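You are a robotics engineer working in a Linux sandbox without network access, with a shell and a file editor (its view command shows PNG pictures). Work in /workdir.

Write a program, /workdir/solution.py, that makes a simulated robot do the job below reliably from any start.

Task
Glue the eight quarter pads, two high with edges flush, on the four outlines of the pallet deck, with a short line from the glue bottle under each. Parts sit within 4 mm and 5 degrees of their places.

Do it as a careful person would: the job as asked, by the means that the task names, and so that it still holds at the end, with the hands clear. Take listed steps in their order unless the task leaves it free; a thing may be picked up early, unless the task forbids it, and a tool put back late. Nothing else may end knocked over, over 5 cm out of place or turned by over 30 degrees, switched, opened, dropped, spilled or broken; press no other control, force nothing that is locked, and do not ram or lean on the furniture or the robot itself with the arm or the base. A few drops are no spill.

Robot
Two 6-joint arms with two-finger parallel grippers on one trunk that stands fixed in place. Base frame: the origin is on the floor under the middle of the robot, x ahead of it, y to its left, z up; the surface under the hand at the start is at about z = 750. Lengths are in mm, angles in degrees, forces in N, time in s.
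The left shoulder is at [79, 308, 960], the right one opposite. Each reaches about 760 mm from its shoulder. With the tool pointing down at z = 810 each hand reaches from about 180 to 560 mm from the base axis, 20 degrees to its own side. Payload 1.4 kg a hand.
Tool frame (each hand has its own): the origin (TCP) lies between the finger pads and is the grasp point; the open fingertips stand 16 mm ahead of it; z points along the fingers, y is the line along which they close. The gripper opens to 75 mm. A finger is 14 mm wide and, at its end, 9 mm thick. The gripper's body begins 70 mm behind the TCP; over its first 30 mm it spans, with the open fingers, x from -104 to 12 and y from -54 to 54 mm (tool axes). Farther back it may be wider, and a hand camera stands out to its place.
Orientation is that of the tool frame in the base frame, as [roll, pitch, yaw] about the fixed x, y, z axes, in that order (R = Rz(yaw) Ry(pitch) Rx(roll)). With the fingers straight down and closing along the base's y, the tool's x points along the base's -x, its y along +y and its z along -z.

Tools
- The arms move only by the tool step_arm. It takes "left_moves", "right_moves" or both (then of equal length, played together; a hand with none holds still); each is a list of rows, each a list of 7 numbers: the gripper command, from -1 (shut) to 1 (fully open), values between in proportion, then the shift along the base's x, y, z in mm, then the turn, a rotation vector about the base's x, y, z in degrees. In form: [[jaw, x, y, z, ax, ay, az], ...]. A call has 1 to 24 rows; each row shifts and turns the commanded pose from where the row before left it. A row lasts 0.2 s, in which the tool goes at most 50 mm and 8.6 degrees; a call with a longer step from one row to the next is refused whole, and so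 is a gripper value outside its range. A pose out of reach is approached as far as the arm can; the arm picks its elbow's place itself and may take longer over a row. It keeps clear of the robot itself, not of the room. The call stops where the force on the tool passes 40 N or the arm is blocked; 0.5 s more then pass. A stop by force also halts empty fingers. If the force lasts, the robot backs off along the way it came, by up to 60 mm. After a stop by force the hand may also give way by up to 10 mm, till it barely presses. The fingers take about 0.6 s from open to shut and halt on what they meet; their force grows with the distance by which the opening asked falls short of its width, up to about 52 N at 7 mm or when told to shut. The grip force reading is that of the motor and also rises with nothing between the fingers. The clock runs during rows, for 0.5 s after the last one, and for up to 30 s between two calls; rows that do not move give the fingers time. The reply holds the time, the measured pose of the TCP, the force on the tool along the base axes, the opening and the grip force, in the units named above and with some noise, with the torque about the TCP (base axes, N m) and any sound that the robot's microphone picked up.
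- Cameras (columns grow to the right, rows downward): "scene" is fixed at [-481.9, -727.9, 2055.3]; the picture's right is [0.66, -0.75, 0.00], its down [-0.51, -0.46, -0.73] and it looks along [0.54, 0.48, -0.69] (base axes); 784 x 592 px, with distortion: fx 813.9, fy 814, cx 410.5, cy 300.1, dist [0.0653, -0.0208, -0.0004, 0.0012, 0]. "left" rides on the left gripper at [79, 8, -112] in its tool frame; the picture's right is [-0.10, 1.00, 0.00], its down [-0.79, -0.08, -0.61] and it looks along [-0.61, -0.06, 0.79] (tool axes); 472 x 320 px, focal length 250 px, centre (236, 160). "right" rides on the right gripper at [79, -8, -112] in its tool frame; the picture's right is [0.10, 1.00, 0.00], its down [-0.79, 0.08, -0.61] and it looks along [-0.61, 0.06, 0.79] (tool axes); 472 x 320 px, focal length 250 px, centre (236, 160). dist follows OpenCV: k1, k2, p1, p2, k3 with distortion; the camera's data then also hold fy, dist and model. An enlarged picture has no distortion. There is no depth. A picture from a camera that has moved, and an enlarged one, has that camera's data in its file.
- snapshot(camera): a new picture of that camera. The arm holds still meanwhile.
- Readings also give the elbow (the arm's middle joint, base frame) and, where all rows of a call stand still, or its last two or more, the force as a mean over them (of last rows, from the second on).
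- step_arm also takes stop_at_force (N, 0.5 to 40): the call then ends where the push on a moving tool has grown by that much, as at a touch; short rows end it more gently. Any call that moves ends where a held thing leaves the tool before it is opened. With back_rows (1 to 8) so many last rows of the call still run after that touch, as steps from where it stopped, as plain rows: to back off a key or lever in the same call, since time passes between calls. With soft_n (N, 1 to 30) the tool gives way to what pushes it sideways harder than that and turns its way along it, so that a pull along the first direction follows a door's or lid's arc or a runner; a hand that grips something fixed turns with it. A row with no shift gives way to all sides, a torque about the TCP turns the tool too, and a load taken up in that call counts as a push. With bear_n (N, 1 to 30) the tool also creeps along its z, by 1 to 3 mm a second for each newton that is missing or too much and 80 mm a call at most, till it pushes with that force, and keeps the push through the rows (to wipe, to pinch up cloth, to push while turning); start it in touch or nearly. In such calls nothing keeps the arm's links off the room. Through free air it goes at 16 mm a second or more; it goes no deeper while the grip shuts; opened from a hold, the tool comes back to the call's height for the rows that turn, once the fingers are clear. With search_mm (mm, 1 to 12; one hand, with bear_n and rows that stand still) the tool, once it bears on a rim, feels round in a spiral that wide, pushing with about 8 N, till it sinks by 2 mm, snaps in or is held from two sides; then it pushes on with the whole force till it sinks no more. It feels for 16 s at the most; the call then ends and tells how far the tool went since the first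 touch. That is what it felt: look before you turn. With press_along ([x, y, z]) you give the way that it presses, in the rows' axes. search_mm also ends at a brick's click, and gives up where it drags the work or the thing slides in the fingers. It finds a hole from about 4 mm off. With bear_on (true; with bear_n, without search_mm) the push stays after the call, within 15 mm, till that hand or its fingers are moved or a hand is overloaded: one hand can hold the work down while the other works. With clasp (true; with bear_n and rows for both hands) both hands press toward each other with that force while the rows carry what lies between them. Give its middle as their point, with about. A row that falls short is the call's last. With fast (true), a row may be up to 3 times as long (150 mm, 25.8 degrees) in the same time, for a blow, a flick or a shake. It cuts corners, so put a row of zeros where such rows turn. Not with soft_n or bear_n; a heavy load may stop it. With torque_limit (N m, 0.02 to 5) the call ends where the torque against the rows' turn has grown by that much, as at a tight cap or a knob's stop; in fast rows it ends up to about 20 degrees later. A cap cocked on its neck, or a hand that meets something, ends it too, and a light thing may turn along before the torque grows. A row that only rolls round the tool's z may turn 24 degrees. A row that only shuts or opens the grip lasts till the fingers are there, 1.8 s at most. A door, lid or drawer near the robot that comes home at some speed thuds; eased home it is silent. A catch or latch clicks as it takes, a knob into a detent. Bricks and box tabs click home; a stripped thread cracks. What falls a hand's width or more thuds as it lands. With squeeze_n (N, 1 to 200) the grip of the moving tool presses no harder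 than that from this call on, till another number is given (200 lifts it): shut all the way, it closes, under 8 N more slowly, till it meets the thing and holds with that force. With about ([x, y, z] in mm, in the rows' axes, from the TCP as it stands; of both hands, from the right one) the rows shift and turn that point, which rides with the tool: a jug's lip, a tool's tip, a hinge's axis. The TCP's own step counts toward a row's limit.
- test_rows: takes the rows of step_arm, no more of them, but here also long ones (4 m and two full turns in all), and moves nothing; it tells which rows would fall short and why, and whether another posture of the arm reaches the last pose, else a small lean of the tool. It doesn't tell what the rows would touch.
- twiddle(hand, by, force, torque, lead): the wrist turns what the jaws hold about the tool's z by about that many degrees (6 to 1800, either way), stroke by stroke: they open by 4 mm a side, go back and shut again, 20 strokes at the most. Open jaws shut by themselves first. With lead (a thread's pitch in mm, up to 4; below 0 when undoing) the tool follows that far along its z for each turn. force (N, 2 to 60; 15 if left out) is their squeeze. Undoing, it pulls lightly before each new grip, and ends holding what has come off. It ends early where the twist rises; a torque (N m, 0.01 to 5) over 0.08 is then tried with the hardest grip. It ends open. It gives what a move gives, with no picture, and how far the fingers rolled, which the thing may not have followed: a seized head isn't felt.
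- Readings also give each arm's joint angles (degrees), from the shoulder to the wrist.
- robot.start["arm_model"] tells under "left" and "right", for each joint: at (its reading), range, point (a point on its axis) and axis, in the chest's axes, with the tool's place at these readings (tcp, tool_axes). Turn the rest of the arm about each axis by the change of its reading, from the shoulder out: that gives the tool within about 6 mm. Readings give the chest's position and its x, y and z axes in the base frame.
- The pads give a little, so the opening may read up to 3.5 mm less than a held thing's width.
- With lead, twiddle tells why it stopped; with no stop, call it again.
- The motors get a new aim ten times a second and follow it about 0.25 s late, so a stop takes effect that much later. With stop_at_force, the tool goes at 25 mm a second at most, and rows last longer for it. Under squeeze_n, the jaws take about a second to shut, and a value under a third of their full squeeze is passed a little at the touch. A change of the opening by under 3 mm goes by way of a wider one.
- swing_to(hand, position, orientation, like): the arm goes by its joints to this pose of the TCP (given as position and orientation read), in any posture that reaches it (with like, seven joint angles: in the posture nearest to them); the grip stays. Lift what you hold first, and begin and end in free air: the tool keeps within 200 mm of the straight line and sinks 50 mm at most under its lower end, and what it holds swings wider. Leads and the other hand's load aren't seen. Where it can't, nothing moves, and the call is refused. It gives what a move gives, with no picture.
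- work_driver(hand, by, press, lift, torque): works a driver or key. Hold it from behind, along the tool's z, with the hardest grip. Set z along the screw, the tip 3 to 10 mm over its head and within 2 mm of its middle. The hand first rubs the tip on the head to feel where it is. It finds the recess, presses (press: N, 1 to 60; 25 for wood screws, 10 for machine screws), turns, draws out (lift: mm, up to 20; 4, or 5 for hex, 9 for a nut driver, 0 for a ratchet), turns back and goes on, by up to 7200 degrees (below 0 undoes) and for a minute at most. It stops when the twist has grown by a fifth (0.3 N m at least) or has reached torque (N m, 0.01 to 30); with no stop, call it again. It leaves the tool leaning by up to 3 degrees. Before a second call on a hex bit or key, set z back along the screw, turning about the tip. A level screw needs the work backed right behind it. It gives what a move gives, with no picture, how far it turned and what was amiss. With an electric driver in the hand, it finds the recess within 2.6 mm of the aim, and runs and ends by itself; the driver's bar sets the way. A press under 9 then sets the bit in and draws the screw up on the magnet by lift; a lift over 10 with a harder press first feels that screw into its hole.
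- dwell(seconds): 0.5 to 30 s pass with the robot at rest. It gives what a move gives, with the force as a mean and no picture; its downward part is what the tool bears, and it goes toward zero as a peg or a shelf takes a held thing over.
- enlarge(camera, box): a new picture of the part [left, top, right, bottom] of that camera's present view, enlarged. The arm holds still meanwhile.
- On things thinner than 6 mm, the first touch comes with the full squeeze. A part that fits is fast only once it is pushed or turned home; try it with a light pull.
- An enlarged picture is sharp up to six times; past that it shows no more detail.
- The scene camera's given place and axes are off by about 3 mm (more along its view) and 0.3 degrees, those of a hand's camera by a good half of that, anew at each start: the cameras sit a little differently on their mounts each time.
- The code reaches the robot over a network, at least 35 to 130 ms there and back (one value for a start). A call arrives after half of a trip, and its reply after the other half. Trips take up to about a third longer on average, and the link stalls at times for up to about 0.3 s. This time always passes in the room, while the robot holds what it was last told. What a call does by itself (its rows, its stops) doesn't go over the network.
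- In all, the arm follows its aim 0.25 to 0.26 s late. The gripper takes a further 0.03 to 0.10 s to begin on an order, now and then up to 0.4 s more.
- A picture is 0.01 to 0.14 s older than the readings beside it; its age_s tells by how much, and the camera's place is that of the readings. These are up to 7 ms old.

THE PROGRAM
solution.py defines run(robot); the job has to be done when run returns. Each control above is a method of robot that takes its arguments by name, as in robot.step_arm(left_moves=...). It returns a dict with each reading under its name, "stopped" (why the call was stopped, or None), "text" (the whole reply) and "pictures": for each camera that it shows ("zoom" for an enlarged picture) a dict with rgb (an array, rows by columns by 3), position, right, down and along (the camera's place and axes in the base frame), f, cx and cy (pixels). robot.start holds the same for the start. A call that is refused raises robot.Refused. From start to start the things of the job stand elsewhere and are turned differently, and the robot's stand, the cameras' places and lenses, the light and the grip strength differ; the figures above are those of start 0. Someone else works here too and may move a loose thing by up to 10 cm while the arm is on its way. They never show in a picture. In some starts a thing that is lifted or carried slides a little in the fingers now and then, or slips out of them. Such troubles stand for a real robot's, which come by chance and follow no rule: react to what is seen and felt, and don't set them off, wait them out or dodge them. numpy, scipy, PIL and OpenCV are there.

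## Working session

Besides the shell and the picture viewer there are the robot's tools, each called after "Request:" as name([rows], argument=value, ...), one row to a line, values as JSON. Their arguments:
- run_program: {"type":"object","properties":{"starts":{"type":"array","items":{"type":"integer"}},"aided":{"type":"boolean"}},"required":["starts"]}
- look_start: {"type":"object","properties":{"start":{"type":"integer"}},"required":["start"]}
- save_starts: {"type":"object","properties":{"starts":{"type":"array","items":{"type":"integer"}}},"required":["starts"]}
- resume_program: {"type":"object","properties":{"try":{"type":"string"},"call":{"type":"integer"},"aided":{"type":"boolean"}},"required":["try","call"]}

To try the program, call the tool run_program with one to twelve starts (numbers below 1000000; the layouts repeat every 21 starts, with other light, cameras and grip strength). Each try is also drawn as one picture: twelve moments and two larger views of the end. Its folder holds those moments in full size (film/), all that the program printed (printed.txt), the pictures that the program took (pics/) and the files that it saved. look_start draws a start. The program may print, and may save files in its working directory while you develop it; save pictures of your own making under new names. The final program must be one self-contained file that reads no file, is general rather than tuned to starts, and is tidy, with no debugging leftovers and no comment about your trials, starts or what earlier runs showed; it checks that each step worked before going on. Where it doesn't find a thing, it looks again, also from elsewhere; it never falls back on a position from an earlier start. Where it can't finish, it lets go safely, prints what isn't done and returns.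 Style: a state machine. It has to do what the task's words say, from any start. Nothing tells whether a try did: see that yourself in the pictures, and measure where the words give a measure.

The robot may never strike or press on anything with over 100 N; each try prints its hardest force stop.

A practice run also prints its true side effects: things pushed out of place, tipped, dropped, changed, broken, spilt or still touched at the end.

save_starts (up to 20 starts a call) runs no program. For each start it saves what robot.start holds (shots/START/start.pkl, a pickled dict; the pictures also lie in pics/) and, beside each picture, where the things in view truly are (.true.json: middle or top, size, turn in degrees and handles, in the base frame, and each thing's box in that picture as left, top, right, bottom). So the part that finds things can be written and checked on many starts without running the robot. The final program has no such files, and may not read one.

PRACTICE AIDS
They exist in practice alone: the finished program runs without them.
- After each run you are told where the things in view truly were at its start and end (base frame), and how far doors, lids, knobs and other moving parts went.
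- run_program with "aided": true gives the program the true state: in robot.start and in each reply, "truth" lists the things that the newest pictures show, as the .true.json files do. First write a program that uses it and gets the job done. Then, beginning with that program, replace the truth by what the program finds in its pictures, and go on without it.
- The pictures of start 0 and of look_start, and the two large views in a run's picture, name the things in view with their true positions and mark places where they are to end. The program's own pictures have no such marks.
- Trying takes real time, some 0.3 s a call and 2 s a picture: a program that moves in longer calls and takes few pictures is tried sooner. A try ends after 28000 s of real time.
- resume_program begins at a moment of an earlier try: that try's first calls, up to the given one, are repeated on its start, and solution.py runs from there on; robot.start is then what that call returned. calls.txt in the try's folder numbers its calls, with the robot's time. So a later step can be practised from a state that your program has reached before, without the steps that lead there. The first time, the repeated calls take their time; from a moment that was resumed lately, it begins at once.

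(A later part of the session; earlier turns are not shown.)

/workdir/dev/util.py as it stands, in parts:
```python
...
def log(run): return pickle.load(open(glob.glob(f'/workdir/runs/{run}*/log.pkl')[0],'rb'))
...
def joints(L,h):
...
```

View /workdir/runs/017_start1/pics/000_scene.png

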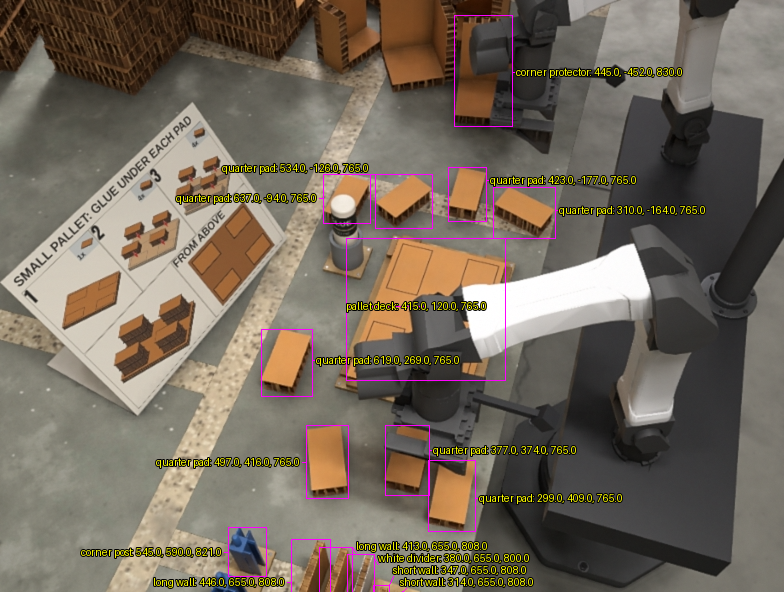

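Request:
run_program(starts=[1,2,5,6])

```text
start 1: the program ran to its end; ended at 1039 s after 600 calls; force stops 0; side effects: none; picture: runs/018_start1/film.png
truly, at the start (base frame, mm): quarter pad middle [310.0, -164.0, 765.0], turned -19.0 degrees; quarter pad middle [299.0, 409.0, 765.0], turned -85.0 degrees; quarter pad middle [423.0, -177.0, 765.0], turned -88.0 degrees; quarter pad middle [377.0, 374.0, 765.0], turned -86.0 degrees; quarter pad middle [534.0, -126.0, 765.0], turned -118.0 degrees; quarter pad middle [619.0, 269.0, 765.0], turned -87.0 degrees; quarter pad middle [637.0, -94.0, 765.0], turned 86.0 degrees; quarter pad middle [497.0, 416.0, 765.0], turned 115.0 degrees; short wall middle [314.0, 655.0, 808.0], turned -90.0 degrees; short wall middle [347.0, 655.0, 808.0], turned -90.0 degrees; white divider middle [380.0, 655.0, 800.0], turned -90.0 degrees; long wall middle [413.0, 655.0, 808.0], turned -90.0 degrees; long wall middle [446.0, 655.0, 808.0], turned -90.0 degrees; corner post middle [545.0, 590.0, 821.0], turned 180.0 degrees; corner protector middle [445.0, -452.0, 830.0], turned 10.0 degrees; pallet deck middle [415.0, 120.0, 765.0], turned -90.0 degrees
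truly, at the end (base frame, mm): quarter pad middle [354.0, 32.0, 788.0], turned 90.0 degrees; quarter pad middle [355.0, 207.0, 788.0], turned 91.0 degrees; quarter pad middle [354.0, 31.0, 818.0], turned -90.0 degrees; quarter pad middle [480.0, 207.0, 788.0], turned 90.0 degrees; quarter pad middle [478.0, 32.0, 789.0], turned -90.0 degrees; quarter pad middle [480.0, 206.0, 818.0], turned 91.0 degrees; quarter pad middle [478.0, 32.0, 819.0], turned 90.0 degrees; quarter pad middle [355.0, 207.0, 818.0], turned 90.0 degrees; short wall middle [314.0, 655.0, 808.0], turned -90.0 degrees; short wall middle [347.0, 655.0, 808.0], turned -90.0 degrees; corner protector middle [445.0, -452.0, 830.0], turned 10.0 degrees; white divider middle [380.0, 655.0, 800.0], turned -90.0 degrees; long wall middle [413.0, 655.0, 808.0], turned -90.0 degrees; long wall middle [446.0, 655.0, 808.0], turned -90.0 degrees; skew-cut single-ply offcut middle [572.0, -642.0, 925.0], turned 51.0 degrees; corner post middle [545.0, 590.0, 821.0], turned 180.0 degrees
lay: the deck isn't where it was
lay: the deck isn't where it was
lay: the deck isn't where it was
lay: the deck isn't where it was
lay: the deck isn't where it was
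All eight pads are glued on.
cpu 44 time 1039

start 2: the program ran to its end; ended at 499 s after 296 calls; force stops 0; side effects: pl glue is still touched; picture: runs/018_start2/film.png
truly, at the start (base frame, mm): quarter pad middle [310.0, -187.0, 765.0], turned 136.0 degrees; quarter pad middle [307.0, 505.0, 765.0], turned 40.0 degrees; quarter pad middle [423.0, -108.0, 765.0], turned -85.0 degrees; quarter pad middle [425.0, 451.0, 765.0], turned -105.0 degrees; quarter pad middle [502.0, -101.0, 765.0], turned -88.0 degrees; quarter pad middle [607.0, 195.0, 765.0], turned -67.0 degrees; quarter pad middle [614.0, -50.0, 765.0], turned -172.0 degrees; quarter pad middle [601.0, 424.0, 765.0], turned 33.0 degrees; corner protector middle [445.0, -402.0, 830.0], turned 10.0 degrees; short wall middle [314.0, 705.0, 808.0], turned -90.0 degrees; short wall middle [347.0, 705.0, 808.0], turned -90.0 degrees; white divider middle [380.0, 705.0, 800.0], turned -90.0 degrees; long wall middle [413.0, 705.0, 808.0], turned -90.0 degrees; long wall middle [446.0, 705.0, 808.0], turned -90.0 degrees; pallet deck middle [415.0, 170.0, 765.0], turned -90.0 degrees; corner post middle [545.0, 640.0, 821.0], turned 180.0 degrees
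truly, at the end (base frame, mm): quarter pad middle [310.0, -187.0, 765.0], turned 136.0 degrees; quarter pad middle [307.0, 505.0, 765.0], turned 40.0 degrees; quarter pad middle [423.0, -108.0, 765.0], turned -85.0 degrees; quarter pad middle [425.0, 451.0, 765.0], turned -105.0 degrees; quarter pad middle [502.0, -101.0, 765.0], turned -88.0 degrees; quarter pad middle [607.0, 195.0, 765.0], turned -67.0 degrees; quarter pad middle [614.0, -50.0, 765.0], turned -172.0 degrees; quarter pad middle [601.0, 424.0, 765.0], turned 33.0 degrees; foam-tipped glue bottle middle [161.0, 489.0, 978.0], turned -7.0 degrees; short wall middle [314.0, 705.0, 808.0], turned -90.0 degrees; corner protector middle [445.0, -402.0, 830.0], turned 10.0 degrees; short wall middle [347.0, 705.0, 808.0], turned -90.0 degrees; white divider middle [380.0, 705.0, 800.0], turned -90.0 degrees; long wall middle [413.0, 705.0, 808.0], turned -90.0 degrees; long wall middle [446.0, 705.0, 808.0], turned -90.0 degrees; skew-cut single-ply offcut middle [572.0, -592.0, 925.0], turned 51.0 degrees
calibrate: the left arm stopped short: out of reach
draw_lines: can't make out the bottle in the fingers
return_bottle: the bottle doesn't go down into its holder
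return_bottle: the bottle doesn't go down into its holder
return_bottle: the bottle doesn't go down into its holder
return_bottle: the bottle doesn't go down into its holder
return_bottle: the bottle doesn't go down into its holder
return_bottle: the bottle doesn't go down into its holder
return_bottle: the bottle doesn't go down into its holder
return_bottle: the bottle doesn't go down into its holder
return_bottle: the bottle doesn't go down into its holder
return_bottle: the bottle doesn't go down into its holder
return_bottle: the bottle doesn't go down into its holder
return_bottle: the bottle doesn't go down into its holder
return_bottle: the bottle doesn't go down into its holder
return_bottle: the bottle doesn't go down into its holder
return_bottle: the bottle doesn't go down into its holder
return_bottle: the bottle doesn't go down into its holder
return_bottle: the bottle doesn't go down into its holder
return_bottle: the bottle doesn't go down into its holder
return_bottle: the bottle doesn't go down into its holder
return_bottle: the bottle doesn't go down into its holder
return_bottle: the bottle doesn't go down into its holder
return_bottle: the bottle doesn't go down into its holder
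return_bottle: the bottle doesn't go down into its holder
Not done: 8 of the eight pads aren't glued on.
cpu 16 time 499

start 5: the program ran to its end; ended at 399 s after 229 calls; force stops 0; side effects: none; picture: runs/018_start5/film.png
truly, at the start (base frame, mm): quarter pad middle [326.0, -95.0, 765.0], turned -95.0 degrees; quarter pad middle [301.0, 478.0, 765.0], turned -55.0 degrees; quarter pad middle [405.0, -49.0, 765.0], turned -92.0 degrees; quarter pad middle [405.0, 458.0, 765.0], turned -96.0 degrees; quarter pad middle [500.0, -33.0, 765.0], turned -114.0 degrees; quarter pad middle [492.0, 491.0, 765.0], turned -79.0 degrees; quarter pad middle [687.0, 4.0, 765.0], turned 171.0 degrees; quarter pad middle [616.0, 464.0, 765.0], turned -96.0 degrees; corner protector middle [445.0, -352.0, 830.0], turned 10.0 degrees; short wall middle [314.0, 755.0, 808.0], turned -90.0 degrees; short wall middle [347.0, 755.0, 808.0], turned -90.0 degrees; white divider middle [380.0, 755.0, 800.0], turned -90.0 degrees; pallet deck middle [415.0, 220.0, 765.0], turned -90.0 degrees; long wall middle [413.0, 755.0, 808.0], turned -90.0 degrees; long wall middle [446.0, 755.0, 808.0], turned -90.0 degrees; corner post middle [545.0, 690.0, 821.0], turned 180.0 degrees
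truly, at the end (base frame, mm): quarter pad middle [326.0, -95.0, 765.0], turned -95.0 degrees; quarter pad middle [479.0, 307.0, 788.0], turned 90.0 degrees; quarter pad middle [477.0, 131.0, 789.0], turned -90.0 degrees; quarter pad middle [355.0, 307.0, 788.0], turned -89.0 degrees; quarter pad middle [500.0, -33.0, 765.0], turned -114.0 degrees; quarter pad middle [492.0, 491.0, 765.0], turned -79.0 degrees; quarter pad middle [687.0, 4.0, 765.0], turned 171.0 degrees; quarter pad middle [616.0, 464.0, 765.0], turned -96.0 degrees; corner protector middle [445.0, -352.0, 830.0], turned 10.0 degrees; long wall middle [446.0, 755.0, 808.0], turned -90.0 degrees; skew-cut single-ply offcut middle [572.0, -542.0, 925.0], turned 51.0 degrees
calibrate: the left arm stopped short: out of reach
pick: the right arm stopped short: out of reach
recover: the right arm stopped short: out of reach
recover: the right arm stopped short: out of reach
recover: the right arm stopped short: out of reach
recover: the right arm stopped short: out of reach
recover: the right arm stopped short: out of reach
recover: the right arm stopped short: out of reach
recover: the right arm stopped short: out of reach
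recover: the right arm stopped short: out of reach
recover: the right arm stopped short: out of reach
recover: the right arm stopped short: out of reach
recover: the right arm stopped short: out of reach
recover: the right arm stopped short: out of reach
recover: the right arm stopped short: out of reach
recover: the right arm stopped short: out of reach
recover: the right arm stopped short: out of reach
recover: the right arm stopped short: out of reach
recover: the right arm stopped short: out of reach
recover: the right arm stopped short: out of reach
recover: the right arm stopped short: out of reach
recover: the right arm stopped short: out of reach
recover: the right arm stopped short: out of reach
recover: the right arm stopped short: out of reach
recover: the right arm stopped short: out of reach
Not done: 5 of the eight pads aren't glued on.
cpu 17 time 399

start 6: the program ran to its end; ended at 1252 s after 714 calls; force stops 0; side effects: none; picture: runs/018_start6/film.png
truly, at the start (base frame, mm): quarter pad middle [283.0, -62.0, 765.0], turned -94.0 degrees; quarter pad middle [312.0, 444.0, 765.0], turned -119.0 degrees; quarter pad middle [438.0, -122.0, 765.0], turned -61.0 degrees; quarter pad middle [414.0, 444.0, 765.0], turned -90.0 degrees; quarter pad middle [649.0, -170.0, 765.0], turned 66.0 degrees; quarter pad middle [498.0, 528.0, 765.0], turned -80.0 degrees; quarter pad middle [686.0, -8.0, 765.0], turned -103.0 degrees; quarter pad middle [599.0, 462.0, 765.0], turned -89.0 degrees; short wall middle [314.0, 705.0, 808.0], turned -90.0 degrees; short wall middle [347.0, 705.0, 808.0], turned -90.0 degrees; white divider middle [380.0, 705.0, 800.0], turned -90.0 degrees; long wall middle [413.0, 705.0, 808.0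], turned -90.0 degrees; long wall middle [446.0, 705.0, 808.0], turned -90.0 degrees; corner protector middle [445.0, -402.0, 830.0], turned 10.0 degrees; corner post middle [545.0, 640.0, 821.0], turned 180.0 degrees; pallet deck middle [415.0, 170.0, 765.0], turned -90.0 degrees
truly, at the end (base frame, mm): quarter pad middle [476.0, 84.0, 788.0], turned -90.0 degrees; quarter pad middle [353.0, 258.0, 789.0], turned 90.0 degrees; quarter pad middle [352.0, 83.0, 789.0], turned 91.0 degrees; quarter pad middle [352.0, 260.0, 819.0], turned 91.0 degrees; quarter pad middle [475.0, 83.0, 819.0], turned 90.0 degrees; quarter pad middle [474.0, 259.0, 789.0], turned 90.0 degrees; quarter pad middle [473.0, 260.0, 820.0], turned -89.0 degrees; quarter pad middle [352.0, 82.0, 820.0], turned -90.0 degrees; short wall middle [314.0, 705.0, 808.0], turned -90.0 degrees; short wall middle [347.0, 705.0, 808.0], turned -90.0 degrees; corner protector middle [445.0, -402.0, 830.0], turned 10.0 degrees; white divider middle [380.0, 705.0, 800.0], turned -90.0 degrees; long wall middle [413.0, 705.0, 808.0], turned -90.0 degrees; long wall middle [446.0, 705.0, 808.0], turned -90.0 degrees; skew-cut single-ply offcut middle [572.0, -592.0, 925.0], turned 51.0 degrees; corner post middle [545.0, 640.0, 821.0], turned 180.0 degrees
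calibrate: the left arm stopped short: out of reach
lay: the pad doesn't come down on its place
lay: the right arm stopped short: out of reach
Not done: 1 of the eight pads aren't glued on.
cpu 61 time 1252
```

```bash
cd /workdir; cat runs/018_start1/trace.txt | cut -c1-150 | head -230
```

```text
   0.0 #0 == find_deck left
  14.2 #6 == calibrate right
  77.5 #34 deck [410.47 114.54 773.    -0.    -0.   -90.61] 14
  77.5 #34 == survey left
 119.1 #54 pads [(415, -185, 3), (616, 263, 4), (525, -134, 3), (628, -103, 3), (376, 371, 2), (495, 411, 3), (299, 406, 2), (302, -170, 2)] bottle [5
 119.1 #54 == take_bottle left
 134.6 #60   hand [-0.6  -0.24  0.66 -0.12 -0.38  0.03] 40.6 (46, 46)
 137.4 #62   hand [-0.16 -1.16 -0.08 -0.21 -0.8   0.13] 40.6 (28, 28)
 137.4 #62 == draw_lines left
 140.0 #64   hand [-0.14 -1.18 -0.12 -0.21 -0.83  0.14] 40.6 (28, 28)
 152.4 #70   hand [-0.13 -1.17 -0.12 -0.21 -0.85  0.13] 40.6 (28, 28)
 163.1 #75   hand [-0.12 -1.16 -0.14 -0.2  -0.87  0.13] 40.6 (28, 28)
 174.1 #80   hand [-0.11 -1.16 -0.14 -0.21 -0.78  0.13] 40.6 (27, 28)
 185.0 #85 == return_bottle left
 187.6 #87   hand [-0.14 -1.16 -0.09 -0.21 -0.78  0.13] 40.6 (28, 28)
 199.2 #95 == inspect_glue left
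 201.7 #97   sight [-0.3  0.8  0.3  0.2 -0.1  0. ] 362 362 err 
 201.7 #97   glue 58 493
 201.7 #97   glue 51 367
 205.3 #99   sight [-1.1 -0.4 -0.2 -0.1 -0.1 -0. ] 339 356 err 
 212.1 #102   sight [-1.6  0.3  0.6 -0.1  0.2  0. ] 213 213 err 
 214.7 #104   sight [-0.8 -0.   1.   0.   0.2  0. ] 295 296 err 
 214.7 #104   glue 52 394
 214.7 #104 == pick right [ 525. -134.] tilt 20 back 12 -> 1 19
 230.3 #111   hand [ 5.38  4.78  1.02 -0.8   0.99 -0.21] 52.1 (39, 39)
 232.1 #112 == gauge_pad right
 232.1 #113   hand [ 2.97  0.19  0.72 -0.6   0.33 -0.47] 52.1 (40, 41)
 232.1 #113 == lay right
 234.2 #115   sight [-0.5  0.2 -0.6 -0.1  0.1  0. ] 124 124 err [-1.42 -2.02 46.33 -0.57  0.13 -0.35]
 236.4 #117   sight [ 0.   0.4 -0.5 -0.1  0.2 -0. ] 181 198 err [ 1.89 -3.32  6.04 -0.7  -0.4   0.15]
 243.8 #124   sight [ 0.3 -0.2 -0.9 -0.2  0.2 -0.1] 176 194 err [ 0.4  -2.18  0.38 -0.52  0.06  0.38]
 246.8 #127   sight [-0.1  0.9 -0.2 -0.1  0.2  0. ] 167 185 err [ 2.44 -1.97 11.16 -1.31 -1.21 -0.25]
 251.6 #131   sight [ 0.2  1.1 -1.  -0.1  0.2 -0. ] 193 211 err [-2.13  2.53  0.39 -0.01  0.35 -0.59]
 254.6 #134   sight [-0.4  0.8 -0.5 -0.1  0.2  0.1] 170 185 err [ 3.51 -3.4  11.91 -0.96 -0.86 -0.29]
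 257.9 #137   sight [ 0.2  0.6 -1.  -0.1  0.2  0. ] 179 197 err [ 0.99 -0.33  0.06 -0.11 -0.04  0.28]
 268.7 #141   sight [ 0.   0.9 -0.7 -0.2  0.2 -0.1] 249 264 err 
 268.7 #141 laid 1 [-0.99  0.33 15.    0.    0.    0.28]
 268.7 #141 == pick left [299. 406.] tilt -0 back -0 -> 2 11
 282.7 #147   hand [ 0.26 -1.91 -2.86  0.16 -0.07  0.04] 52.3 (24, 44)
 284.6 #148 == gauge_pad left
 284.6 #149   hand [-0.56 -1.48 -2.21  0.21 -0.32  0.28] 52.3 (38, 38)
 284.6 #149 == lay left
 291.6 #152   sight [-0.7  0.1 -0.1  0.1 -0.3  0. ] 145 147 err [ 0.88  4.66 48.43  0.61  0.01  0.42]
 293.8 #154   sight [-1.   0.4  0.   0.  -0.1  0. ] 109 122 err [ 2.51  2.84  4.52  1.03 -0.66 -0.2 ]
 296.9 #157   sight [-0.9  0.1 -0.1 -0.  -0.1 -0. ] 99 99 err [ 1.68  1.13  0.29  0.57 -0.27 -0.32]
 300.0 #160   sight [-1.   0.6  0.1  0.  -0.1 -0.1] 104 116 err [ 0.94  1.96  6.3   0.56 -0.18 -0.04]
 307.1 #166   sight [-0.6  0.2  0.   0.  -0.1 -0.2] 83 83 err [ 0.59  0.39  0.39 -0.13 -0.75  0.33]
 317.9 #170   sight [-1.   0.  -0.2  0.  -0.   0. ] 218 219 err 
 317.9 #170 laid 2 [ 0.59  0.39 15.    0.    0.    0.33]
 317.9 #170 == pick right [ 302. -170.] tilt -0 back -0 -> 3 3
 332.9 #176   hand [-1.67 -0.08 -1.36 -0.35  0.1   0.08] 52.2 (52, 52)
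 334.7 #177 == gauge_pad right
 334.7 #178   hand [-1.51 -0.25 -1.65 -0.18  0.32  0.23] 52.2 (38, 38)
 334.7 #178 == lay right
 339.1 #180   sight [ 1.2 -0.  -0.3  0.2 -0.2 -0.2] 83 85 err [-0.4  -1.6  47.37  0.26 -0.49  0.4 ]
 341.2 #182   sight [ 0.4  0.3 -0.1  0.1 -0.1  0.1] 61 65 err [ 2.02 -1.94  6.98 -0.96 -0.67  0.14]
 344.4 #185   sight [ 1.1  0.2 -0.8  0.1 -0.1  0.1] 50 52 err [-0.05 -0.24 -0.2  -0.51  0.02  0.11]
 355.2 #189   sight [ 2.2  0.2  0.1  0.2 -0.1 -0.1] 131 133 err 
 355.2 #189 laid 3 [ 0.05  0.24 15.    0.    0.    0.11]
 355.2 #189 == take_bottle left
 369.4 #194   hand [-0.03  0.11 -0.17  0.09 -0.17 -0.28] 40.7 (46, 46)
 372.2 #196   hand [ 0.62 -1.15 -1.57 -0.17 -0.49  0.03] 40.7 (28, 28)
 372.2 #196 == draw_lines left
 374.8 #198   hand [ 0.62 -1.17 -1.53 -0.18 -0.41  0.03] 40.7 (28, 28)
 383.1 #201 == return_bottle left
 385.7 #203   hand [ 0.58 -1.13 -1.42 -0.17 -0.3   0.02] 40.7 (28, 28)
 401.6 #214 == inspect_glue left
 404.1 #216   sight [-1.4  2.   0.4  0.2  0.  -0.1] 178 179 err 
 404.1 #216   glue 54 821
 404.1 #216 == pick left [375. 372.] tilt -0 back -0 -> 0 1
 414.5 #221   hand [ 0.62 -0.3   0.56  0.06 -0.11  0.23] 52.2 (46, 46)
 416.3 #222 == gauge_pad left
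 416.3 #223   hand [ 0.12 -1.53  0.87  0.03 -0.32  0.39] 52.2 (41, 41)
 416.3 #223 == lay left
 423.3 #226   sight [-1.1  0.8 -0.6 -0.3 -0.  -0.1] 114 120 err [ 0.3  -0.83 47.96  0.47  0.04  0.57]
 425.7 #228   sight [-1.2  1.3 -0.7 -0.1  0.  -0.1] 80 82 err [ 2.79  2.59  4.43  0.47 -0.35 -0.12]
 431.1 #233   sight [-2.4  1.4 -1.  -0.1 -0.   0.2] 71 76 err [ 1.08  1.56  0.56  0.35  0.64 -0.21]
 434.2 #236   sight [-1.5  0.9 -0.6 -0.   0.  -0.1] 85 86 err [ 0.82  5.5   9.8   1.05 -0.31  0.62]
 440.8 #242   sight [-1.1  1.  -1.1 -0.1 -0.  -0. ] 72 72 err [ 0.5   1.81  1.28  0.21 -1.27  0.04]
 451.5 #246   sight [-1.5  0.8 -0.3 -0.   0.2 -0. ] 157 157 err 
 451.5 #246 laid 0 [ 0.5   1.81 15.    0.    0.    0.04]
 451.5 #246 == pull left [616. 263.] 0.0 [-54.  -2.   0.] expect [594. 251. 765.   0.  -0. -51.]
 472.0 #255 pulled [593. 261. 767.   0.  -0. -85.] True
 472.0 #255 == pull right [ 628. -103.] 0.0 [-54.   5.   0.] expect [ 607.  -91.  766.    0.    0. -132.]
 495.6 #264 pulled [ 596. -100.  766.    0.   -0.   81.] True
 495.6 #264 == pull left [593. 261.] 0.0 [-16. -52.   0.] expect [595. 219. 767.   0.  -0. -66.]
 524.2 #276 pulled [586. 262. 767.   0.  -0. -83.] True
 524.2 #276 == take_bottle left
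 533.6 #282   hand [ 0.55 -0.27  1.03 -0.01 -0.16 -0.02] 40.8 (46, 46)
 536.4 #284   hand [ 0.62 -1.13 -0.15 -0.22 -0.39  0.23] 40.8 (27, 28)
 536.4 #284 == draw_lines left
 538.8 #286   hand [ 0.63 -1.19 -0.13 -0.24 -0.36  0.25] 40.8 (28, 28)
 549.6 #291   hand [ 0.62 -1.2  -0.08 -0.24 -0.3   0.25] 40.8 (27, 28)
 563.0 #298   hand [ 0.62 -1.18 -0.05 -0.24 -0.2   0.25] 40.8 (28, 28)
 576.1 #305   hand [ 0.59 -1.18  0.04 -0.24 -0.14  0.25] 40.8 (27, 28)
 584.7 #308 == return_bottle left
 587.1 #310   hand [ 0.59 -1.18  0.04 -0.24 -0.15  0.25] 40.8 (27, 28)
 597.4 #317 == inspect_glue left
 600.0 #319   sight [-0.7  1.4  0.3  0.3 -0.1  0. ] 154 156 err 
 600.0 #319   glue 48 341
 604.5 #321   sight [-0.6  0.9 -0.4 -0.2 -0.2 -0.1] 136 137 err 
 615.9 #325   sight [-0.9  1.4  0.2  0.2 -0.  -0.1] 217 223 err 
 615.9 #325   glue 52 475
 615.9 #325   glue 26 193
 615.9 #325   glue 54 442
 615.9 #325 == pick left [586. 262.] tilt -20 back -0 -> 0 29
 636.9 #337   hand [ 1.31  2.45 -1.94 -0.33  0.11 -0.14] 52.0 (72, 72)
 638.7 #338 == gauge_pad left
 638.7 #339   hand [ 0.34 -1.22 -2.76 -0.37  0.65  0.24] 52.0 (39, 39)
 638.7 #339 == lay left
 640.8 #341   sight [-0.   1.  -0.1 -0.1  0.  -0. ] 31 34 err [-0.36 -1.23 43.74 -0.94  0.19  0.33]
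 643.0 #343   sight None 24 29 err 
 643.0 #343 !! trouble the deck isn't where it was
 643.0 #343 == recover left
 646.9 #345 == set_down left
 649.2 #347   hand [-0.11 -0.12  0.15  0.02 -0.14  0.17] 52.0 (39, 39)
 656.1 #352 == pick left [361. 364.] tilt -0 back -0 -> 0 2
 663.9 #357   hand [ 0.82 -0.24 -0.97  0.45  0.17  0.56] 52.3 (45, 45)
 665.7 #358 == gauge_pad left
 665.7 #359   hand [ 0.31 -1.55 -0.46  0.44 -0.03  0.67] 52.3 (41, 42)
 665.7 #359 == lay left
 672.6 #362   sight [-1.1  2.   0.6 -0.1  0.1 -0.1] 101 106 err [-0.15  0.86 47.33  0.54 -0.13  0.22]
 674.8 #364   sight [-0.8  1.7 -0.1 -0.2  0.1 -0.1] 89 102 err [ 1.78  4.86  7.36  0.66 -0.14  0.14]
 682.3 #371   sight [-0.7  0.9 -0.8 -0.1 -0.  -0.2] 84 85 err [ 1.76  4.16  0.73  0.76 -0.11 -0.25]
 685.3 #374   sight [-0.9 -0.1 -0.5 -0.1  0.1 -0.1] 94 108 err [-1.3   6.71  9.32  1.76 -0.48  0.26]
 689.7 #378   sight [-0.9 -0.6 -0.7 -0.1  0.1 -0.2] 82 96 err [ 1.91  1.41  1.18 -0.15 -1.77  0.44]
 701.0 #382   sight [-0.2 -0.4 -0.1 -0.2  0.  -0.3] 106 114 err 
 701.0 #382 laid 0 [ 1.91  1.41 45.    0.    0.    0.44]
 701.0 #382 == pick left [494. 410.] tilt -0 back -0 -> 2 2
 710.4 #388   hand [-0.25  0.42 -1.58 -0.07  0.01 -0.16] 52.7 (72, 72)
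 712.2 #389 == gauge_pad left
 712.2 #390   hand [ 0.84 -1.29 -1.38 -0.11  0.14  0.13] 52.7 (41, 42)
 712.2 #390 == lay left
 714.9 #392   sight [-0.8 -0.4  0.3  0.1 -0.1 -0.1] 63 66 err [-1.63 -0.07 39.94 -0.24  0.22  0.42]
 716.9 #394   sight [-0.9 -0.6  0.2 -0.1 -0.2 -0. ] 76 85 err [0.94 2.08 4.43 0.55 0.03 0.17]
 719.9 #397   sight [-1.  -0.8  0.1 -0.1 -0.2 -0. ] 69 70 err [ 2.8   1.65  0.28  0.46 -0.37  0.01]
 722.9 #400   sight [-1.1 -0.8  0.2 -0.1 -0.1 -0. ] 79 92 err [-0.53  4.82  6.71  1.59 -0.63  0.83]
 728.3 #405   sight [-1.  -1.4 -0.1 -0.1 -0.2  0. ] 73 73 err [ 0.48  0.37  0.36 -0.07 -1.18 -0.03]
 739.1 #409   sight [-1.2 -1.5  0.  -0.1  0.  -0.1] 119 125 err 
 739.1 #409 laid 2 [ 0.48  0.37 45.    0.    0.   -0.03]
 739.1 #409 == pick right [ 413. -182.] tilt 10 back -0 -> 3 5
 756.8 #416   hand [ 0.41 -1.8  -2.08  0.12  0.19 -0.15] 52.2 (35, 35)
 758.6 #417 == gauge_pad right
 758.6 #418   hand [ 0.4  -0.29 -1.95 -0.11 -0.11  0.13] 52.2 (36, 38)
 758.6 #418 == lay right
 761.2 #420   sight [ 1.  -1.6 -0.6 -0.  -0.  -0.2] 48 50 err [ 1.11 -4.48 45.74 -0.3  -0.24  0.44]
 763.6 #422   sight [ 0.9 -1.7 -0.3  0.   0.1  0.2] 60 81 err [ 1.8  -4.48  6.8  -0.85 -0.78 -0.35]
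 767.9 #426   sight [ 0.6 -1.6 -0.5 -0.   0.   0.1] 68 69 err [-1.18 -0.05 -0.39  0.04 -0.43 -0.34]
 778.8 #430   sight [ 0.7 -1.2 -0.7  0.2 -0.  -0. ] 69 74 err 
 778.8 #430 laid 3 [ 1.18  0.05 45.    0.    0.   -0.34]
 778.8 #430 == take_bottle right
 786.5 #434   hand [-0.56  1.63  0.   -0.04 -0.17 -0.06] 41.1 (44, 46)
 789.3 #436   hand [ 0.62 -0.02 -1.1  -0.43 -0.52  0.41] 41.0 (28, 28)
 789.3 #436 == draw_lines right
 791.2 #438   hand [ 0.65 -0.05 -1.01 -0.44 -0.24  0.41] 41.0 (28, 28)
 799.6 #441 == return_bottle right
 801.4 #443   hand [ 0.64 -0.03 -1.05 -0.43 -0.34  0.41] 41.0 (28, 28)
 811.7 #450 == inspect_glue right
 813.8 #452   sight [-0.2 -1.6  0.2 -0.  -0.   0.1] 140 142 err 
 813.8 #452   glue 65 677
 813.8 #452 == pick right [ 596. -100.] tilt 35 back 24 -> 1 58
 828.3 #462   hand [-0.95  0.96 -3.89 -0.09  0.36  0.18] 52.4 (60, 61)
 830.1 #463 == gauge_pad right
 830.1 #464   hand [-0.76  0.42 -3.4  -0.09 -0.04  0.5 ] 52.4 (38, 39)
 830.1 #464 == lay right
 833.5 #466   sight None 20 52 err 
 833.5 #466 !! trouble the deck isn't where it was
 833.5 #466 == recover right
 837.0 #468 == set_down right
 840.9 #470   hand [-0.69 -0.6   0.94 -0.17 -0.11 -0.48] 52.4 (39, 40)
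 848.0 #475 == pick right [ 457. -111.] tilt 28 back -0 -> 1 22
 855.4 #480   hand [-0.2   0.99 -1.15 -0.13  0.07 -0.43] 52.4 (67, 67)
 857.2 #481 == gauge_pad right
 857.2 #482   hand [ 0.2  -0.2  -1.87  0.18  0.08 -0.02] 52.4 (35, 35)
 857.2 #482 == lay right
 861.1 #484   sight [ 0.1 -0.8 -0.4  0.   0.1  0.3] 30 30 err [ 0.1  -3.61 45.19 -0.28 -0.33 -0.27]
 863.3 #486   sight None 24 24 err 
 863.3 #486 !! trouble the deck isn't where it was
 863.3 #486 == recover right
 867.2 #488 == set_down right
 871.1 #490   hand [ 0.13  0.11 -0.1   0.01  0.05 -0.14] 52.4 (36, 36)
 878.2 #495 == pick right [ 458. -111.] tilt 28 back -0 -> 1 22
 885.4 #500   hand [ 0.11 -1.4   0.21  0.11  0.06 -0.16] 52.3 (60, 60)
 887.2 #501 == gauge_pad right
 887.2 #502   hand [ 0.91  0.01 -0.82 -0.09 -0.01 -0.21] 52.3 (38, 38)
 887.2 #502 == lay right
 891.1 #504   sight [-0.4 -1.2 -0.7 -0.   0.1  0.3] 29 31 err [ 0.23 -5.37 47.04 -0.67  0.25 -0.49]
 893.3 #506   sight [ 0.5 -1.  -0.3  0.  -0.1  0.1] 33 36 err [ 2.24 -3.86  8.03 -1.11 -1.    0.28]
 897.5 #510   sight None 22 22 err 
 897.5 #510 !! trouble the deck isn't where it was
 897.5 #510 == recover right
 901.4 #512 == set_down right
 905.2 #514   hand [ 0.05 -0.02  0.01 -0.02  0.13  0.1 ] 52.3 (37, 38)
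 912.3 #519 == pick right [ 457. -112.] tilt 28 back -0 -> 1 22
 920.8 #525   hand [ 1.35  1.02  0.71  0.26  0.37 -0.31] 52.0 (59, 59)
 922.6 #526 == gauge_pad right
 922.6 #527   hand [ 2.24 -0.19 -0.1   0.65  0.53 -0.28] 52.0 (36, 36)
 922.6 #527 == lay right
 926.6 #529   sight [-0.  -0.2 -0.4  0.   0.1  0.3] 29 30 err [ 2.44 -3.11 46.13 -0.23  0.03 -0.18]
 928.8 #531   sight [ 1.  -0.1 -0.1  0.  -0.   0.1] 33 36 err [ 3.2  -2.48  5.37 -0.71 -0.68  0.27]
 935.4 #537   sight [ 1.2 -0.2 -0.9 -0.1 -0.1  0. ] 27 29 err [-1.86  0.83  1.01  0.18 -0.03  0.51]
 938.4 #540   sight [ 0.9 -0.6 -0.5  0.  -0.1  0. ] 28 29 err [ 5.03 -9.23 13.29 -1.77 -1.21  0.17]
 942.0 #543   sight [ 1.  -0.8 -1.2 -0.  -0.1  0.1] 30 31 err [-0.67  2.19  1.03  1.3   0.46  0.18]
 944.9 #546   sight [ 1.1 -0.6 -0.6 -0.  -0.1  0.1] 30 31 err [ 6.11 -7.21 10.92 -1.29 -1.07 -0.02]
 953.3 #553   sight [ 1.2 -0.2 -1.1 -0.  -0.1  0.1] 32 32 err [-0.99  2.84  1.54  1.06  1.09 -0.23]
 956.3 #556   sight [ 2.  -0.7 -0.4 -0.  -0.1  0.1] 34 35 err [ 6.19 -7.51  8.38 -1.06 -0.5  -0.08]
 961.9 #561   sight None 22 22 err 
 961.9 #561 !! trouble the deck isn't where it was
 961.9 #561 == recover right
 965.7 #563 == set_down right
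 969.6 #565   hand [-0.07  0.36 -0.06 -0.6  -0.16 -0.22] 52.0 (35, 37)
 976.7 #570 == pick right [ 458. -112.] tilt 28 back -0 -> 1 22
 984.0 #575   hand [-2.05  0.8  -1.14 -0.15 -0.34 -0.18] 52.2 (67, 67)
 985.8 #576 == gauge_pad right
 985.8 #577   hand [-1.73  0.13 -2.01 -0.27 -0.37 -0.23] 52.2 (35, 35)
 985.8 #577 == lay right
 989.8 #579   sight [ 0.7 -0.8 -0.8  0.1  0.1  0.3] 30 31 err [ 1.25 -4.93 44.7   0.21  0.07 -0.38]
 991.9 #581   sight [ 1.8 -0.2 -0.1 -0.  -0.1  0.2] 34 37 err [ 2.94 -3.6   7.91 -0.67 -0.51  0.47]
 996.5 #585   sight [ 0.6 -0.3 -0.9 -0.1 -0.2  0.1] 27 27 err [-1.83 -0.6   0.83  0.1   0.6   0.45]
 999.5 #588   sight [ 1.5  0.6 -0.5 -0.  -0.1  0.2] 34 37 err [ 4.14 -3.79  7.02 -0.92 -0.41  0.09]
1006.6 #594   sight [ 1.   0.5 -1.2 -0.1 -0.2  0.1] 27 27 err [-0.04 -0.87  0.74  0.02  0.62 -0.29]
1017.4 #598   sight [-1.4  0.6 -0.9 -0.1 -0.  -0. ] 60 63 err 
1017.4 #598 laid 1 [ 0.04  0.87 45.    0.    0.   -0.29]
```

```bash
cd /workdir; cut -c1-150 runs/018_start2/trace.txt | head -30; echo; grep -v "sight\|hand" runs/018_start5/trace.txt | cut -c1-150 | head -32; echo; grep -v "sight\|hand\|gauge\|== lay" runs/018_start6/trace.txt | cut -c1-150
```

```text
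   0.0 #0 == find_deck left
  14.0 #6 == calibrate right
  57.3 #25 !! trouble the left arm stopped short: out of reach
  57.3 #25 == recover left
  61.0 #28 == survey left
  96.0 #48 pads [(489, -114, 3), (601, -65, 3), (600, 180, 3), (599, 407, 3), (311, 497, 2), (428, 438, 2), (409, -121, 2), (299, -196, 2)] bottle [58
  96.0 #48 == take_bottle left
 113.6 #56   hand [-2.35 -0.94  0.74  0.2  -0.67 -0.13] 40.6 (42, 46)
 116.4 #58   hand [ 3.89  0.44  1.23  0.36 -1.79 -0.26] 40.3 (20, 30)
 116.4 #58 == draw_lines left
 118.9 #60   hand [ 3.67  0.43  1.52  0.37  0.34 -0.25] 40.3 (23, 30)
 136.4 #69   hand [ 3.94  0.37  0.7   0.35  1.78 -0.23] 40.3 (20, 29)
 153.7 #78   hand [ 3.58  0.35  2.11  0.34  2.86 -0.22] 40.3 (23, 30)
 171.7 #87 !! trouble can't make out the bottle in the fingers
 171.7 #87 == recover left
 174.6 #89 == return_bottle left
 177.2 #91   hand [ 3.26  0.49  2.34  0.38  3.26 -0.25] 40.4 (17, 30)
 187.6 #97 !! trouble the bottle doesn't go down into its holder
 187.6 #97 == recover left
 190.5 #99 == return_bottle left
 192.7 #101   hand [ 3.26  0.58  2.1   0.41  3.49 -0.28] 40.4 (18, 30)
 202.3 #106 !! trouble the bottle doesn't go down into its holder
 202.3 #106 == recover left
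 205.2 #108 == return_bottle left
 207.4 #110   hand [ 3.22  0.63  2.21  0.42  3.97 -0.29] 40.4 (18, 30)
 216.3 #115 !! trouble the bottle doesn't go down into its holder
 216.3 #115 == recover left
 219.2 #117 == return_bottle left
 221.4 #119   hand [ 2.97  0.67  2.62  0.43  4.49 -0.29] 40.4 (19, 30)
 233.3 #126 !! trouble the bottle doesn't go down into its holder

   0.0 #0 == find_deck left
  14.9 #6 == calibrate right
  57.3 #25 !! trouble the left arm stopped short: out of reach
  57.3 #25 == recover left
  61.2 #28 == survey left
  99.8 #49 pads [(511, -31, 4), (623, 470, 3), (412, 461, 3), (307, 482, 1), (498, 496, 3), (420, -47, 3), (343, -94, 3), (698, 10, 3)] bottle [606.86
  99.8 #49 == take_bottle left
 118.7 #57 == draw_lines left
 163.4 #77 == return_bottle left
 177.1 #86 == inspect_glue left
 179.7 #88   glue 52 370
 183.6 #90   glue 46 343
 190.9 #93   glue 48 359
 193.9 #95   glue 58 496
 193.9 #95 == pick left [307. 482.] tilt -0 back -0 -> 0 1
 206.8 #102 == gauge_pad left
 206.8 #103 == lay left
 232.6 #116 laid 0 [ 0.37  1.11 15.    0.    0.   -0.04]
 232.6 #116 == pick left [420. -47.] tilt 10 back 24 -> 1 18
 243.4 #122 == gauge_pad left
 243.4 #123 == lay left
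 261.3 #133 laid 1 [ 0.98 -0.34 15.    0.    0.    0.06]
 261.3 #133 == pick left [412. 461.] tilt -0 back -0 -> 2 2
 279.8 #143 == gauge_pad left
 279.8 #144 == lay left
 299.5 #156 laid 2 [ 1.14  0.93 15.    0.    0.    0.12]
 299.5 #156 == pick right [511. -31.] tilt 20 back 12 -> 3 21
 303.7 #158 !! trouble the right arm stopped short: out of reach
 303.7 #158 == recover right
 307.1 #161 !! trouble the right arm stopped short: out of reach
 307.1 #161 == recover right
 310.6 #164 !! trouble the right arm stopped short: out of reach

   0.0 #0 == find_deck left
  14.2 #6 == calibrate right
  55.7 #25 !! trouble the left arm stopped short: out of reach
  55.7 #25 == recover left
  59.3 #28 == survey left
  89.0 #45 pads [(643, -178, 2), (601, 455, 5), (417, 439, 2), (501, 522, 3), (315, 441, 2), (434, -128, 2), (280, -70, 1), (683, -19, 2)] bottle [592
  89.0 #45 == take_bottle left
 108.4 #55 == draw_lines left
 155.9 #79 == return_bottle left
 170.1 #89 == inspect_glue left
 172.6 #91   glue 37 254
 184.6 #96   glue 51 351
 186.5 #98 == pick left [501. 522.] tilt -10 back -0 -> 0 9
 221.0 #117 laid 0 [-0.15 -1.55 15.    0.    0.    0.29]
 221.0 #117 == pick right [ 434. -128.] tilt 10 back -0 -> 3 7
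 259.0 #137 laid 3 [ 0.05 -1.23 15.    0.    0.    0.32]
 259.0 #137 == take_bottle left
 279.0 #147 == draw_lines left
 307.1 #163 == return_bottle left
 321.0 #172 == inspect_glue left
 326.2 #176   glue 56 738
 326.2 #176   glue 55 893
 326.2 #176 == pick left [280. -70.] tilt 10 back -0 -> 1 8
 374.1 #211 laid 1 [ 0.55  0.67 15.    0.    0.   -0.34]
 374.1 #211 == pick left [315. 441.] tilt -0 back -0 -> 2 0
 421.2 #241 laid 2 [ 0.48  0.93 15.    0.    0.   -0.22]
 421.2 #241 == pull right [683. -19.] 0.0 [-52.  13.   0.] expect [664.  -3. 766.  -0.  -0.  39.]
 448.8 #251 pulled [652. -13. 766.  -0.  -0.  73.] True
 448.8 #251 == pull right [652. -13.] 0.0 [-40.  12.   0.] expect [638.   1. 766.  -0.  -0.  46.]
 468.9 #262 pulled [643. -12. 765.  -0.   0.  72.] True
 468.9 #262 == pull right [643. -12.] 0.0 [  4. -54.   0.] expect [632. -53. 765.  -0.   0.  53.]
 491.0 #273 pulled [646. -39. 766.  -0.  -0.  72.] True
 491.0 #273 == pull right [646. -39.] 0.0 [-51.  16.   0.] expect [628. -22. 766.  -0.  -0.  36.]
 509.1 #282 pulled [623. -32. 765.  -0.   0.  70.] True
 509.1 #282 == pick right [623. -32.] tilt 42 back 24 -> [363. -86.] 74
 527.2 #295 == set_down right
 536.7 #302 == pull left [601. 455.] 0.0 [-78.   0.   0.] expect [529. 455. 762.   0.   0. -90.]
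 563.8 #313 pulled [527. 455. 764.  -0.   0. -92.] True
 563.8 #313 == pull right [ 644. -180.] 0.0 [-49.  23.   0.] expect [ 613. -153.  765.   -0.   -0.   38.]
 586.5 #325 pulled [ 614. -164.  766.   -0.   -0.   62.] True
 586.5 #325 == take_bottle left
 605.8 #335 == draw_lines left
 658.1 #364 == return_bottle left
 672.2 #374 == inspect_glue left
 674.6 #376   glue 40 264
 681.5 #380   glue 51 354
 681.5 #380   glue 59 452
 681.5 #380   glue 45 306
 681.5 #380 == pick left [527. 455.] tilt -0 back -0 -> 0 9
 736.4 #427 !! trouble the pad doesn't come down on its place
 736.4 #427 == recover left
 740.0 #429 == set_down left
 749.1 #436 == pick left [365. -83.] tilt -0 back -0 -> 0 7
 786.6 #461 laid 0 [-1.04 -1.79 45.    0.    0.    0.2 ]
 786.6 #461 == pick right [ 614. -164.] tilt 35 back -0 -> 1 52
 828.0 #484 !! trouble the right arm stopped short: out of reach
 828.0 #484 == recover right
 831.6 #486 == set_down right
 843.4 #494 == survey right
 861.8 #505 pads [(416, 437, 6), (317, 416, 4)] bottle [592.54  72.11]
 861.8 #505 == survey right
 890.6 #518 pads [(415, 439, 9), (318, 417, 6)] bottle [592.54  72.11]
 890.6 #518 == survey right
 917.3 #530 pads [(414, 438, 11), (318, 417, 7)] bottle [592.54  72.11]
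 917.3 #530 == take_bottle left
 936.6 #539 == draw_lines left
 965.9 #555 == return_bottle left
 977.2 #563 == inspect_glue left
 979.6 #565   glue 51 698
 984.8 #567   glue 54 596
 984.8 #567 == pick left [414. 438.] tilt -0 back -0 -> 2 1
1034.2 #598 laid 2 [-0.2  -0.84 45.    0.    0.    0.42]
1034.2 #598 == survey left
1049.1 #608 pads [(317, 417, 9)] bottle [594.61  69.67]
1049.1 #608 == survey left
1075.2 #620 pads [(319, 416, 10)] bottle [594.61  69.67]
1075.2 #620 == survey left
1099.3 #632 pads [(319, 416, 11)] bottle [594.61  69.67]
1099.3 #632 == pick left [319. 416.] tilt -0 back -0 -> 3 1
1162.4 #677 laid 3 [-1.4  -0.32 45.    0.    0.   -0.08]
1162.4 #677 == survey left
1177.3 #687 pads [] bottle [594.61  69.67]
1177.3 #687 == survey left
1202.2 #699 pads [] bottle [594.61  69.67]
1202.2 #699 == survey left
1228.9 #711 pads [] bottle [594.61  69.67]
```

View /workdir/runs/018_start2/film.png

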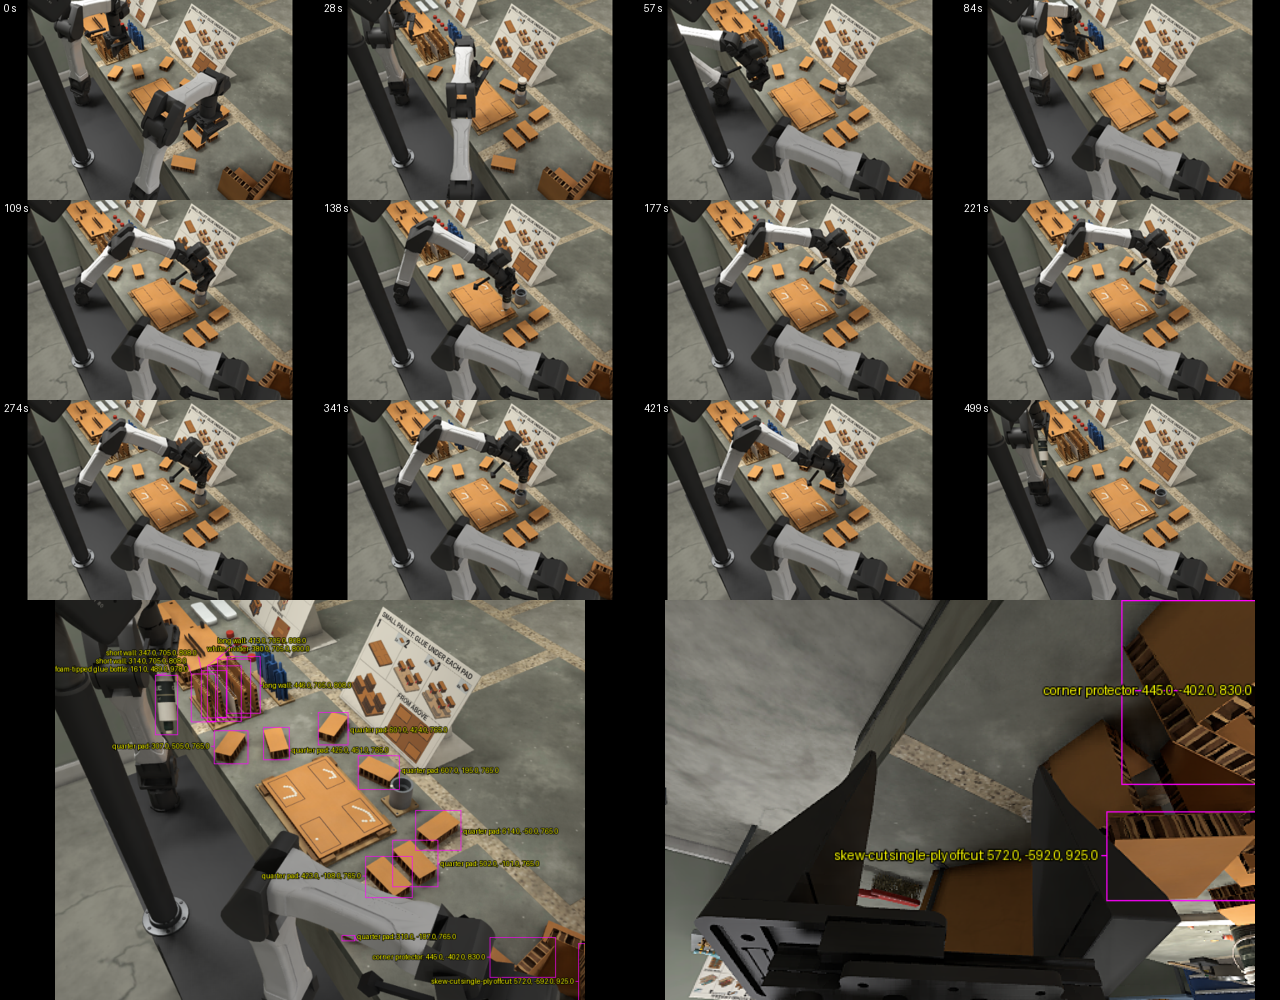

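```bash
cd /workdir/dev; cat > t1.py <<'EOF'
from util import *
for run,h,idx in (('018_start2','left',[23,24,25,26]),('018_start5','right',[157,158,160,161]),('018_start6','right',[481,482,483,484,486])):
    L=log(run)
    for i,A,q,r in joints(L,h):
        if i in idx:
            print(run,i,len(A),'first',A[0].round(1),'last',A[-1].round(1),'read',q.round(1),r[f'{h}_joint angles'] if f'{h}_joint angles' in r else '')
            if 'reach' in r['text']: print('   ',r['text'].split('time_s')[0][:400]); print(A.round(1))
EOF
python3 t1.py
```

```text
018_start2 23 4 first [ 34.3  15.2  93.6  67.7 105.2 -95.1] last [  33.4   17.1   97.1   63.6  104.8 -101.6] read [  33.5   16.3   96.6   64.1  105.1 -101.4] [33.5, 16.3, 0.0, 96.6, 64.1, 105.1, -101.4]
018_start2 25 21 first [ 33.4  13.7  98.4  63.3 104.7 -97.9] last [ 32.4 -42.4 141.2  52.4 100.7  18.4] read [ 32.8 -37.2 136.8  53.9 101.3   8.3] [32.8, -37.2, 0.0, 136.8, 54.0, 101.3, 8.4]
    
[[ 33.4  13.7  98.4  63.3 104.7 -97.9]
 [ 33.3  10.6 100.7  62.7 104.5 -91.5]
 [ 33.3   7.5 103.1  62.1 104.3 -85.1]
 [ 33.2   4.4 105.5  61.5 104.  -78.7]
 [ 33.2   1.3 107.8  60.9 103.8 -72.3]
 [ 33.1  -1.7 110.2  60.3 103.6 -65.9]
 [ 33.1  -4.8 112.5  59.7 103.4 -59.4]
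 [ 33.   -7.9 114.9  59.1 103.1 -53. ]
 [ 32.9 -11.  117.3  58.5 102.9 -46.6]
 [ 32.9 -14.1 119.7  57.9 102.7 -40.2]
 [ 32.8 -17.2 122.   57.3 102.5 -33.7]
 [ 32.8 -20.4 124.4  56.7 102.2 -27.3]
 [ 32.7 -23.5 126.8  56.1 102.  -20.8]
 [ 32.7 -26.6 129.1  55.5 101.8 -14.4]
 [ 32.6 -29.7 131.5  54.8 101.6  -7.9]
 [ 32.6 -32.8 133.9  54.2 101.3  -1.5]
 [ 32.5 -35.9 136.3  53.6 101.1   5. ]
 [ 32.4 -39.1 138.7  53.  100.9  11.4]
 [ 32.4 -41.3 140.4  52.6 100.7  16.1]
 [ 32.4 -42.4 141.2  52.4 100.7  18.4]
 [ 32.4 -42.4 141.2  52.4 100.7  18.4]]
018_start5 158 23 first [-59.2  -3.   90.3  83.6  92.2   0.4] last [ 29.   56.   58.9  54.3  77.5 -37. ] read [-56.9  -0.5  83.7  87.2  91.8  -0.5] [-56.9, -0.5, 0.0, 83.8, 87.1, 91.8, -0.6]
    
[[-59.2  -3.   90.3  83.6  92.2   0.4]
 [-56.2   1.3  79.8  89.7  91.4  -1.4]
 [-51.4   5.9  72.3  90.7  90.6  -3.4]
 [-46.7  10.4  65.6  90.7  89.9  -5.4]
 [-41.7  13.6  63.2  90.7  89.1  -7.5]
 [-36.7  16.8  61.   90.7  88.2  -9.6]
 [-31.8  19.9  58.8  90.7  87.4 -11.7]
 [-26.8  23.1  56.7  89.3  86.6 -13.8]
 [-21.8  26.2  54.7  88.1  85.8 -15.9]
 [-16.8  29.4  52.7  86.9  85.  -18. ]
 [-11.8  32.5  50.9  85.6  84.1 -20.1]
 [ -6.7  35.5  49.1  84.2  83.3 -22.2]
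 [ -1.8  38.5  47.4  82.8  82.5 -24.3]
 [  3.1  41.4  45.9  81.4  81.7 -26.3]
 [  7.9  44.2  44.5  79.9  80.9 -28.3]
 [ 12.5  46.8  43.3  78.4  80.2 -30.3]
 [ 17.   49.3  42.6  76.5  79.4 -32.2]
 [ 21.   50.7  46.6  72.   78.8 -33.8]
 [ 24.8  52.4  49.3  67.6  78.2 -35.4]
 [ 28.6  54.5  51.4  63.3  77.6 -37. ]
 [ 29.   55.3  56.6  57.3  77.5 -37.1]
 [ 29.   56.   58.9  54.3  77.5 -37. ]
 [ 29.   56.   58.9  54.3  77.5 -37. ]]
018_start5 160 2 first [-56.9  -0.5  83.7  87.2  91.8  -0.5] last [-56.9  -0.5  83.7  87.2  91.8  -0.5] read [-56.9  -0.5  83.7  87.2  91.8  -0.6] [-56.9, -0.5, 0.0, 83.7, 87.1, 91.8, -0.6]
018_start5 161 5 first [-56.5   0.5  82.5  88.4  91.5  -0.7] last [-56.5   1.2  79.9  90.4  91.5  -0.7] read [-56.8  -0.2  83.1  87.5  91.8  -0.8] [-56.8, -0.2, 0.0, 83.1, 87.6, 91.8, -0.8]
    
[[-56.5   0.5  82.5  88.4  91.5  -0.7]
 [-56.5   0.8  81.3  89.4  91.5  -0.7]
 [-56.5   1.1  80.3  90.   91.5  -0.7]
 [-56.5   1.2  79.9  90.4  91.5  -0.7]
 [-56.5   1.2  79.9  90.4  91.5  -0.7]]
018_start6 481 3 first [ 38.6  57.7  59.3  39.8  64.9 -45.2] last [ 38.6  57.8  59.3  39.8  64.9 -45.2] read [ 38.6  56.   58.9  38.6  63.5 -44.8] [38.6, 56.1, 0.0, 58.8, 38.7, 63.5, -44.9]
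018_start6 484 2 first [ 38.6  57.8  59.3  39.8  64.9 -45.2] last [ 38.6  57.8  59.3  39.8  64.9 -45.2] read [ 38.5  55.9  58.9  38.6  63.3 -44.8] [38.5, 55.9, 0.0, 58.9, 38.6, 63.3, -44.8]
    
[[ 38.6  57.8  59.3  39.8  64.9 -45.2]
 [ 38.6  57.8  59.3  39.8  64.9 -45.2]]
018_start6 486 10 first [ 38.6  54.   57.4  39.4  64.3 -45.2] last [ 38.2  52.2  48.   50.6  62.6 -45.3] read [ 37.9  50.1  59.5  43.3  63.1 -45.8] [37.9, 50.1, 0.0, 59.6, 43.2, 63.1, -45.8]
```

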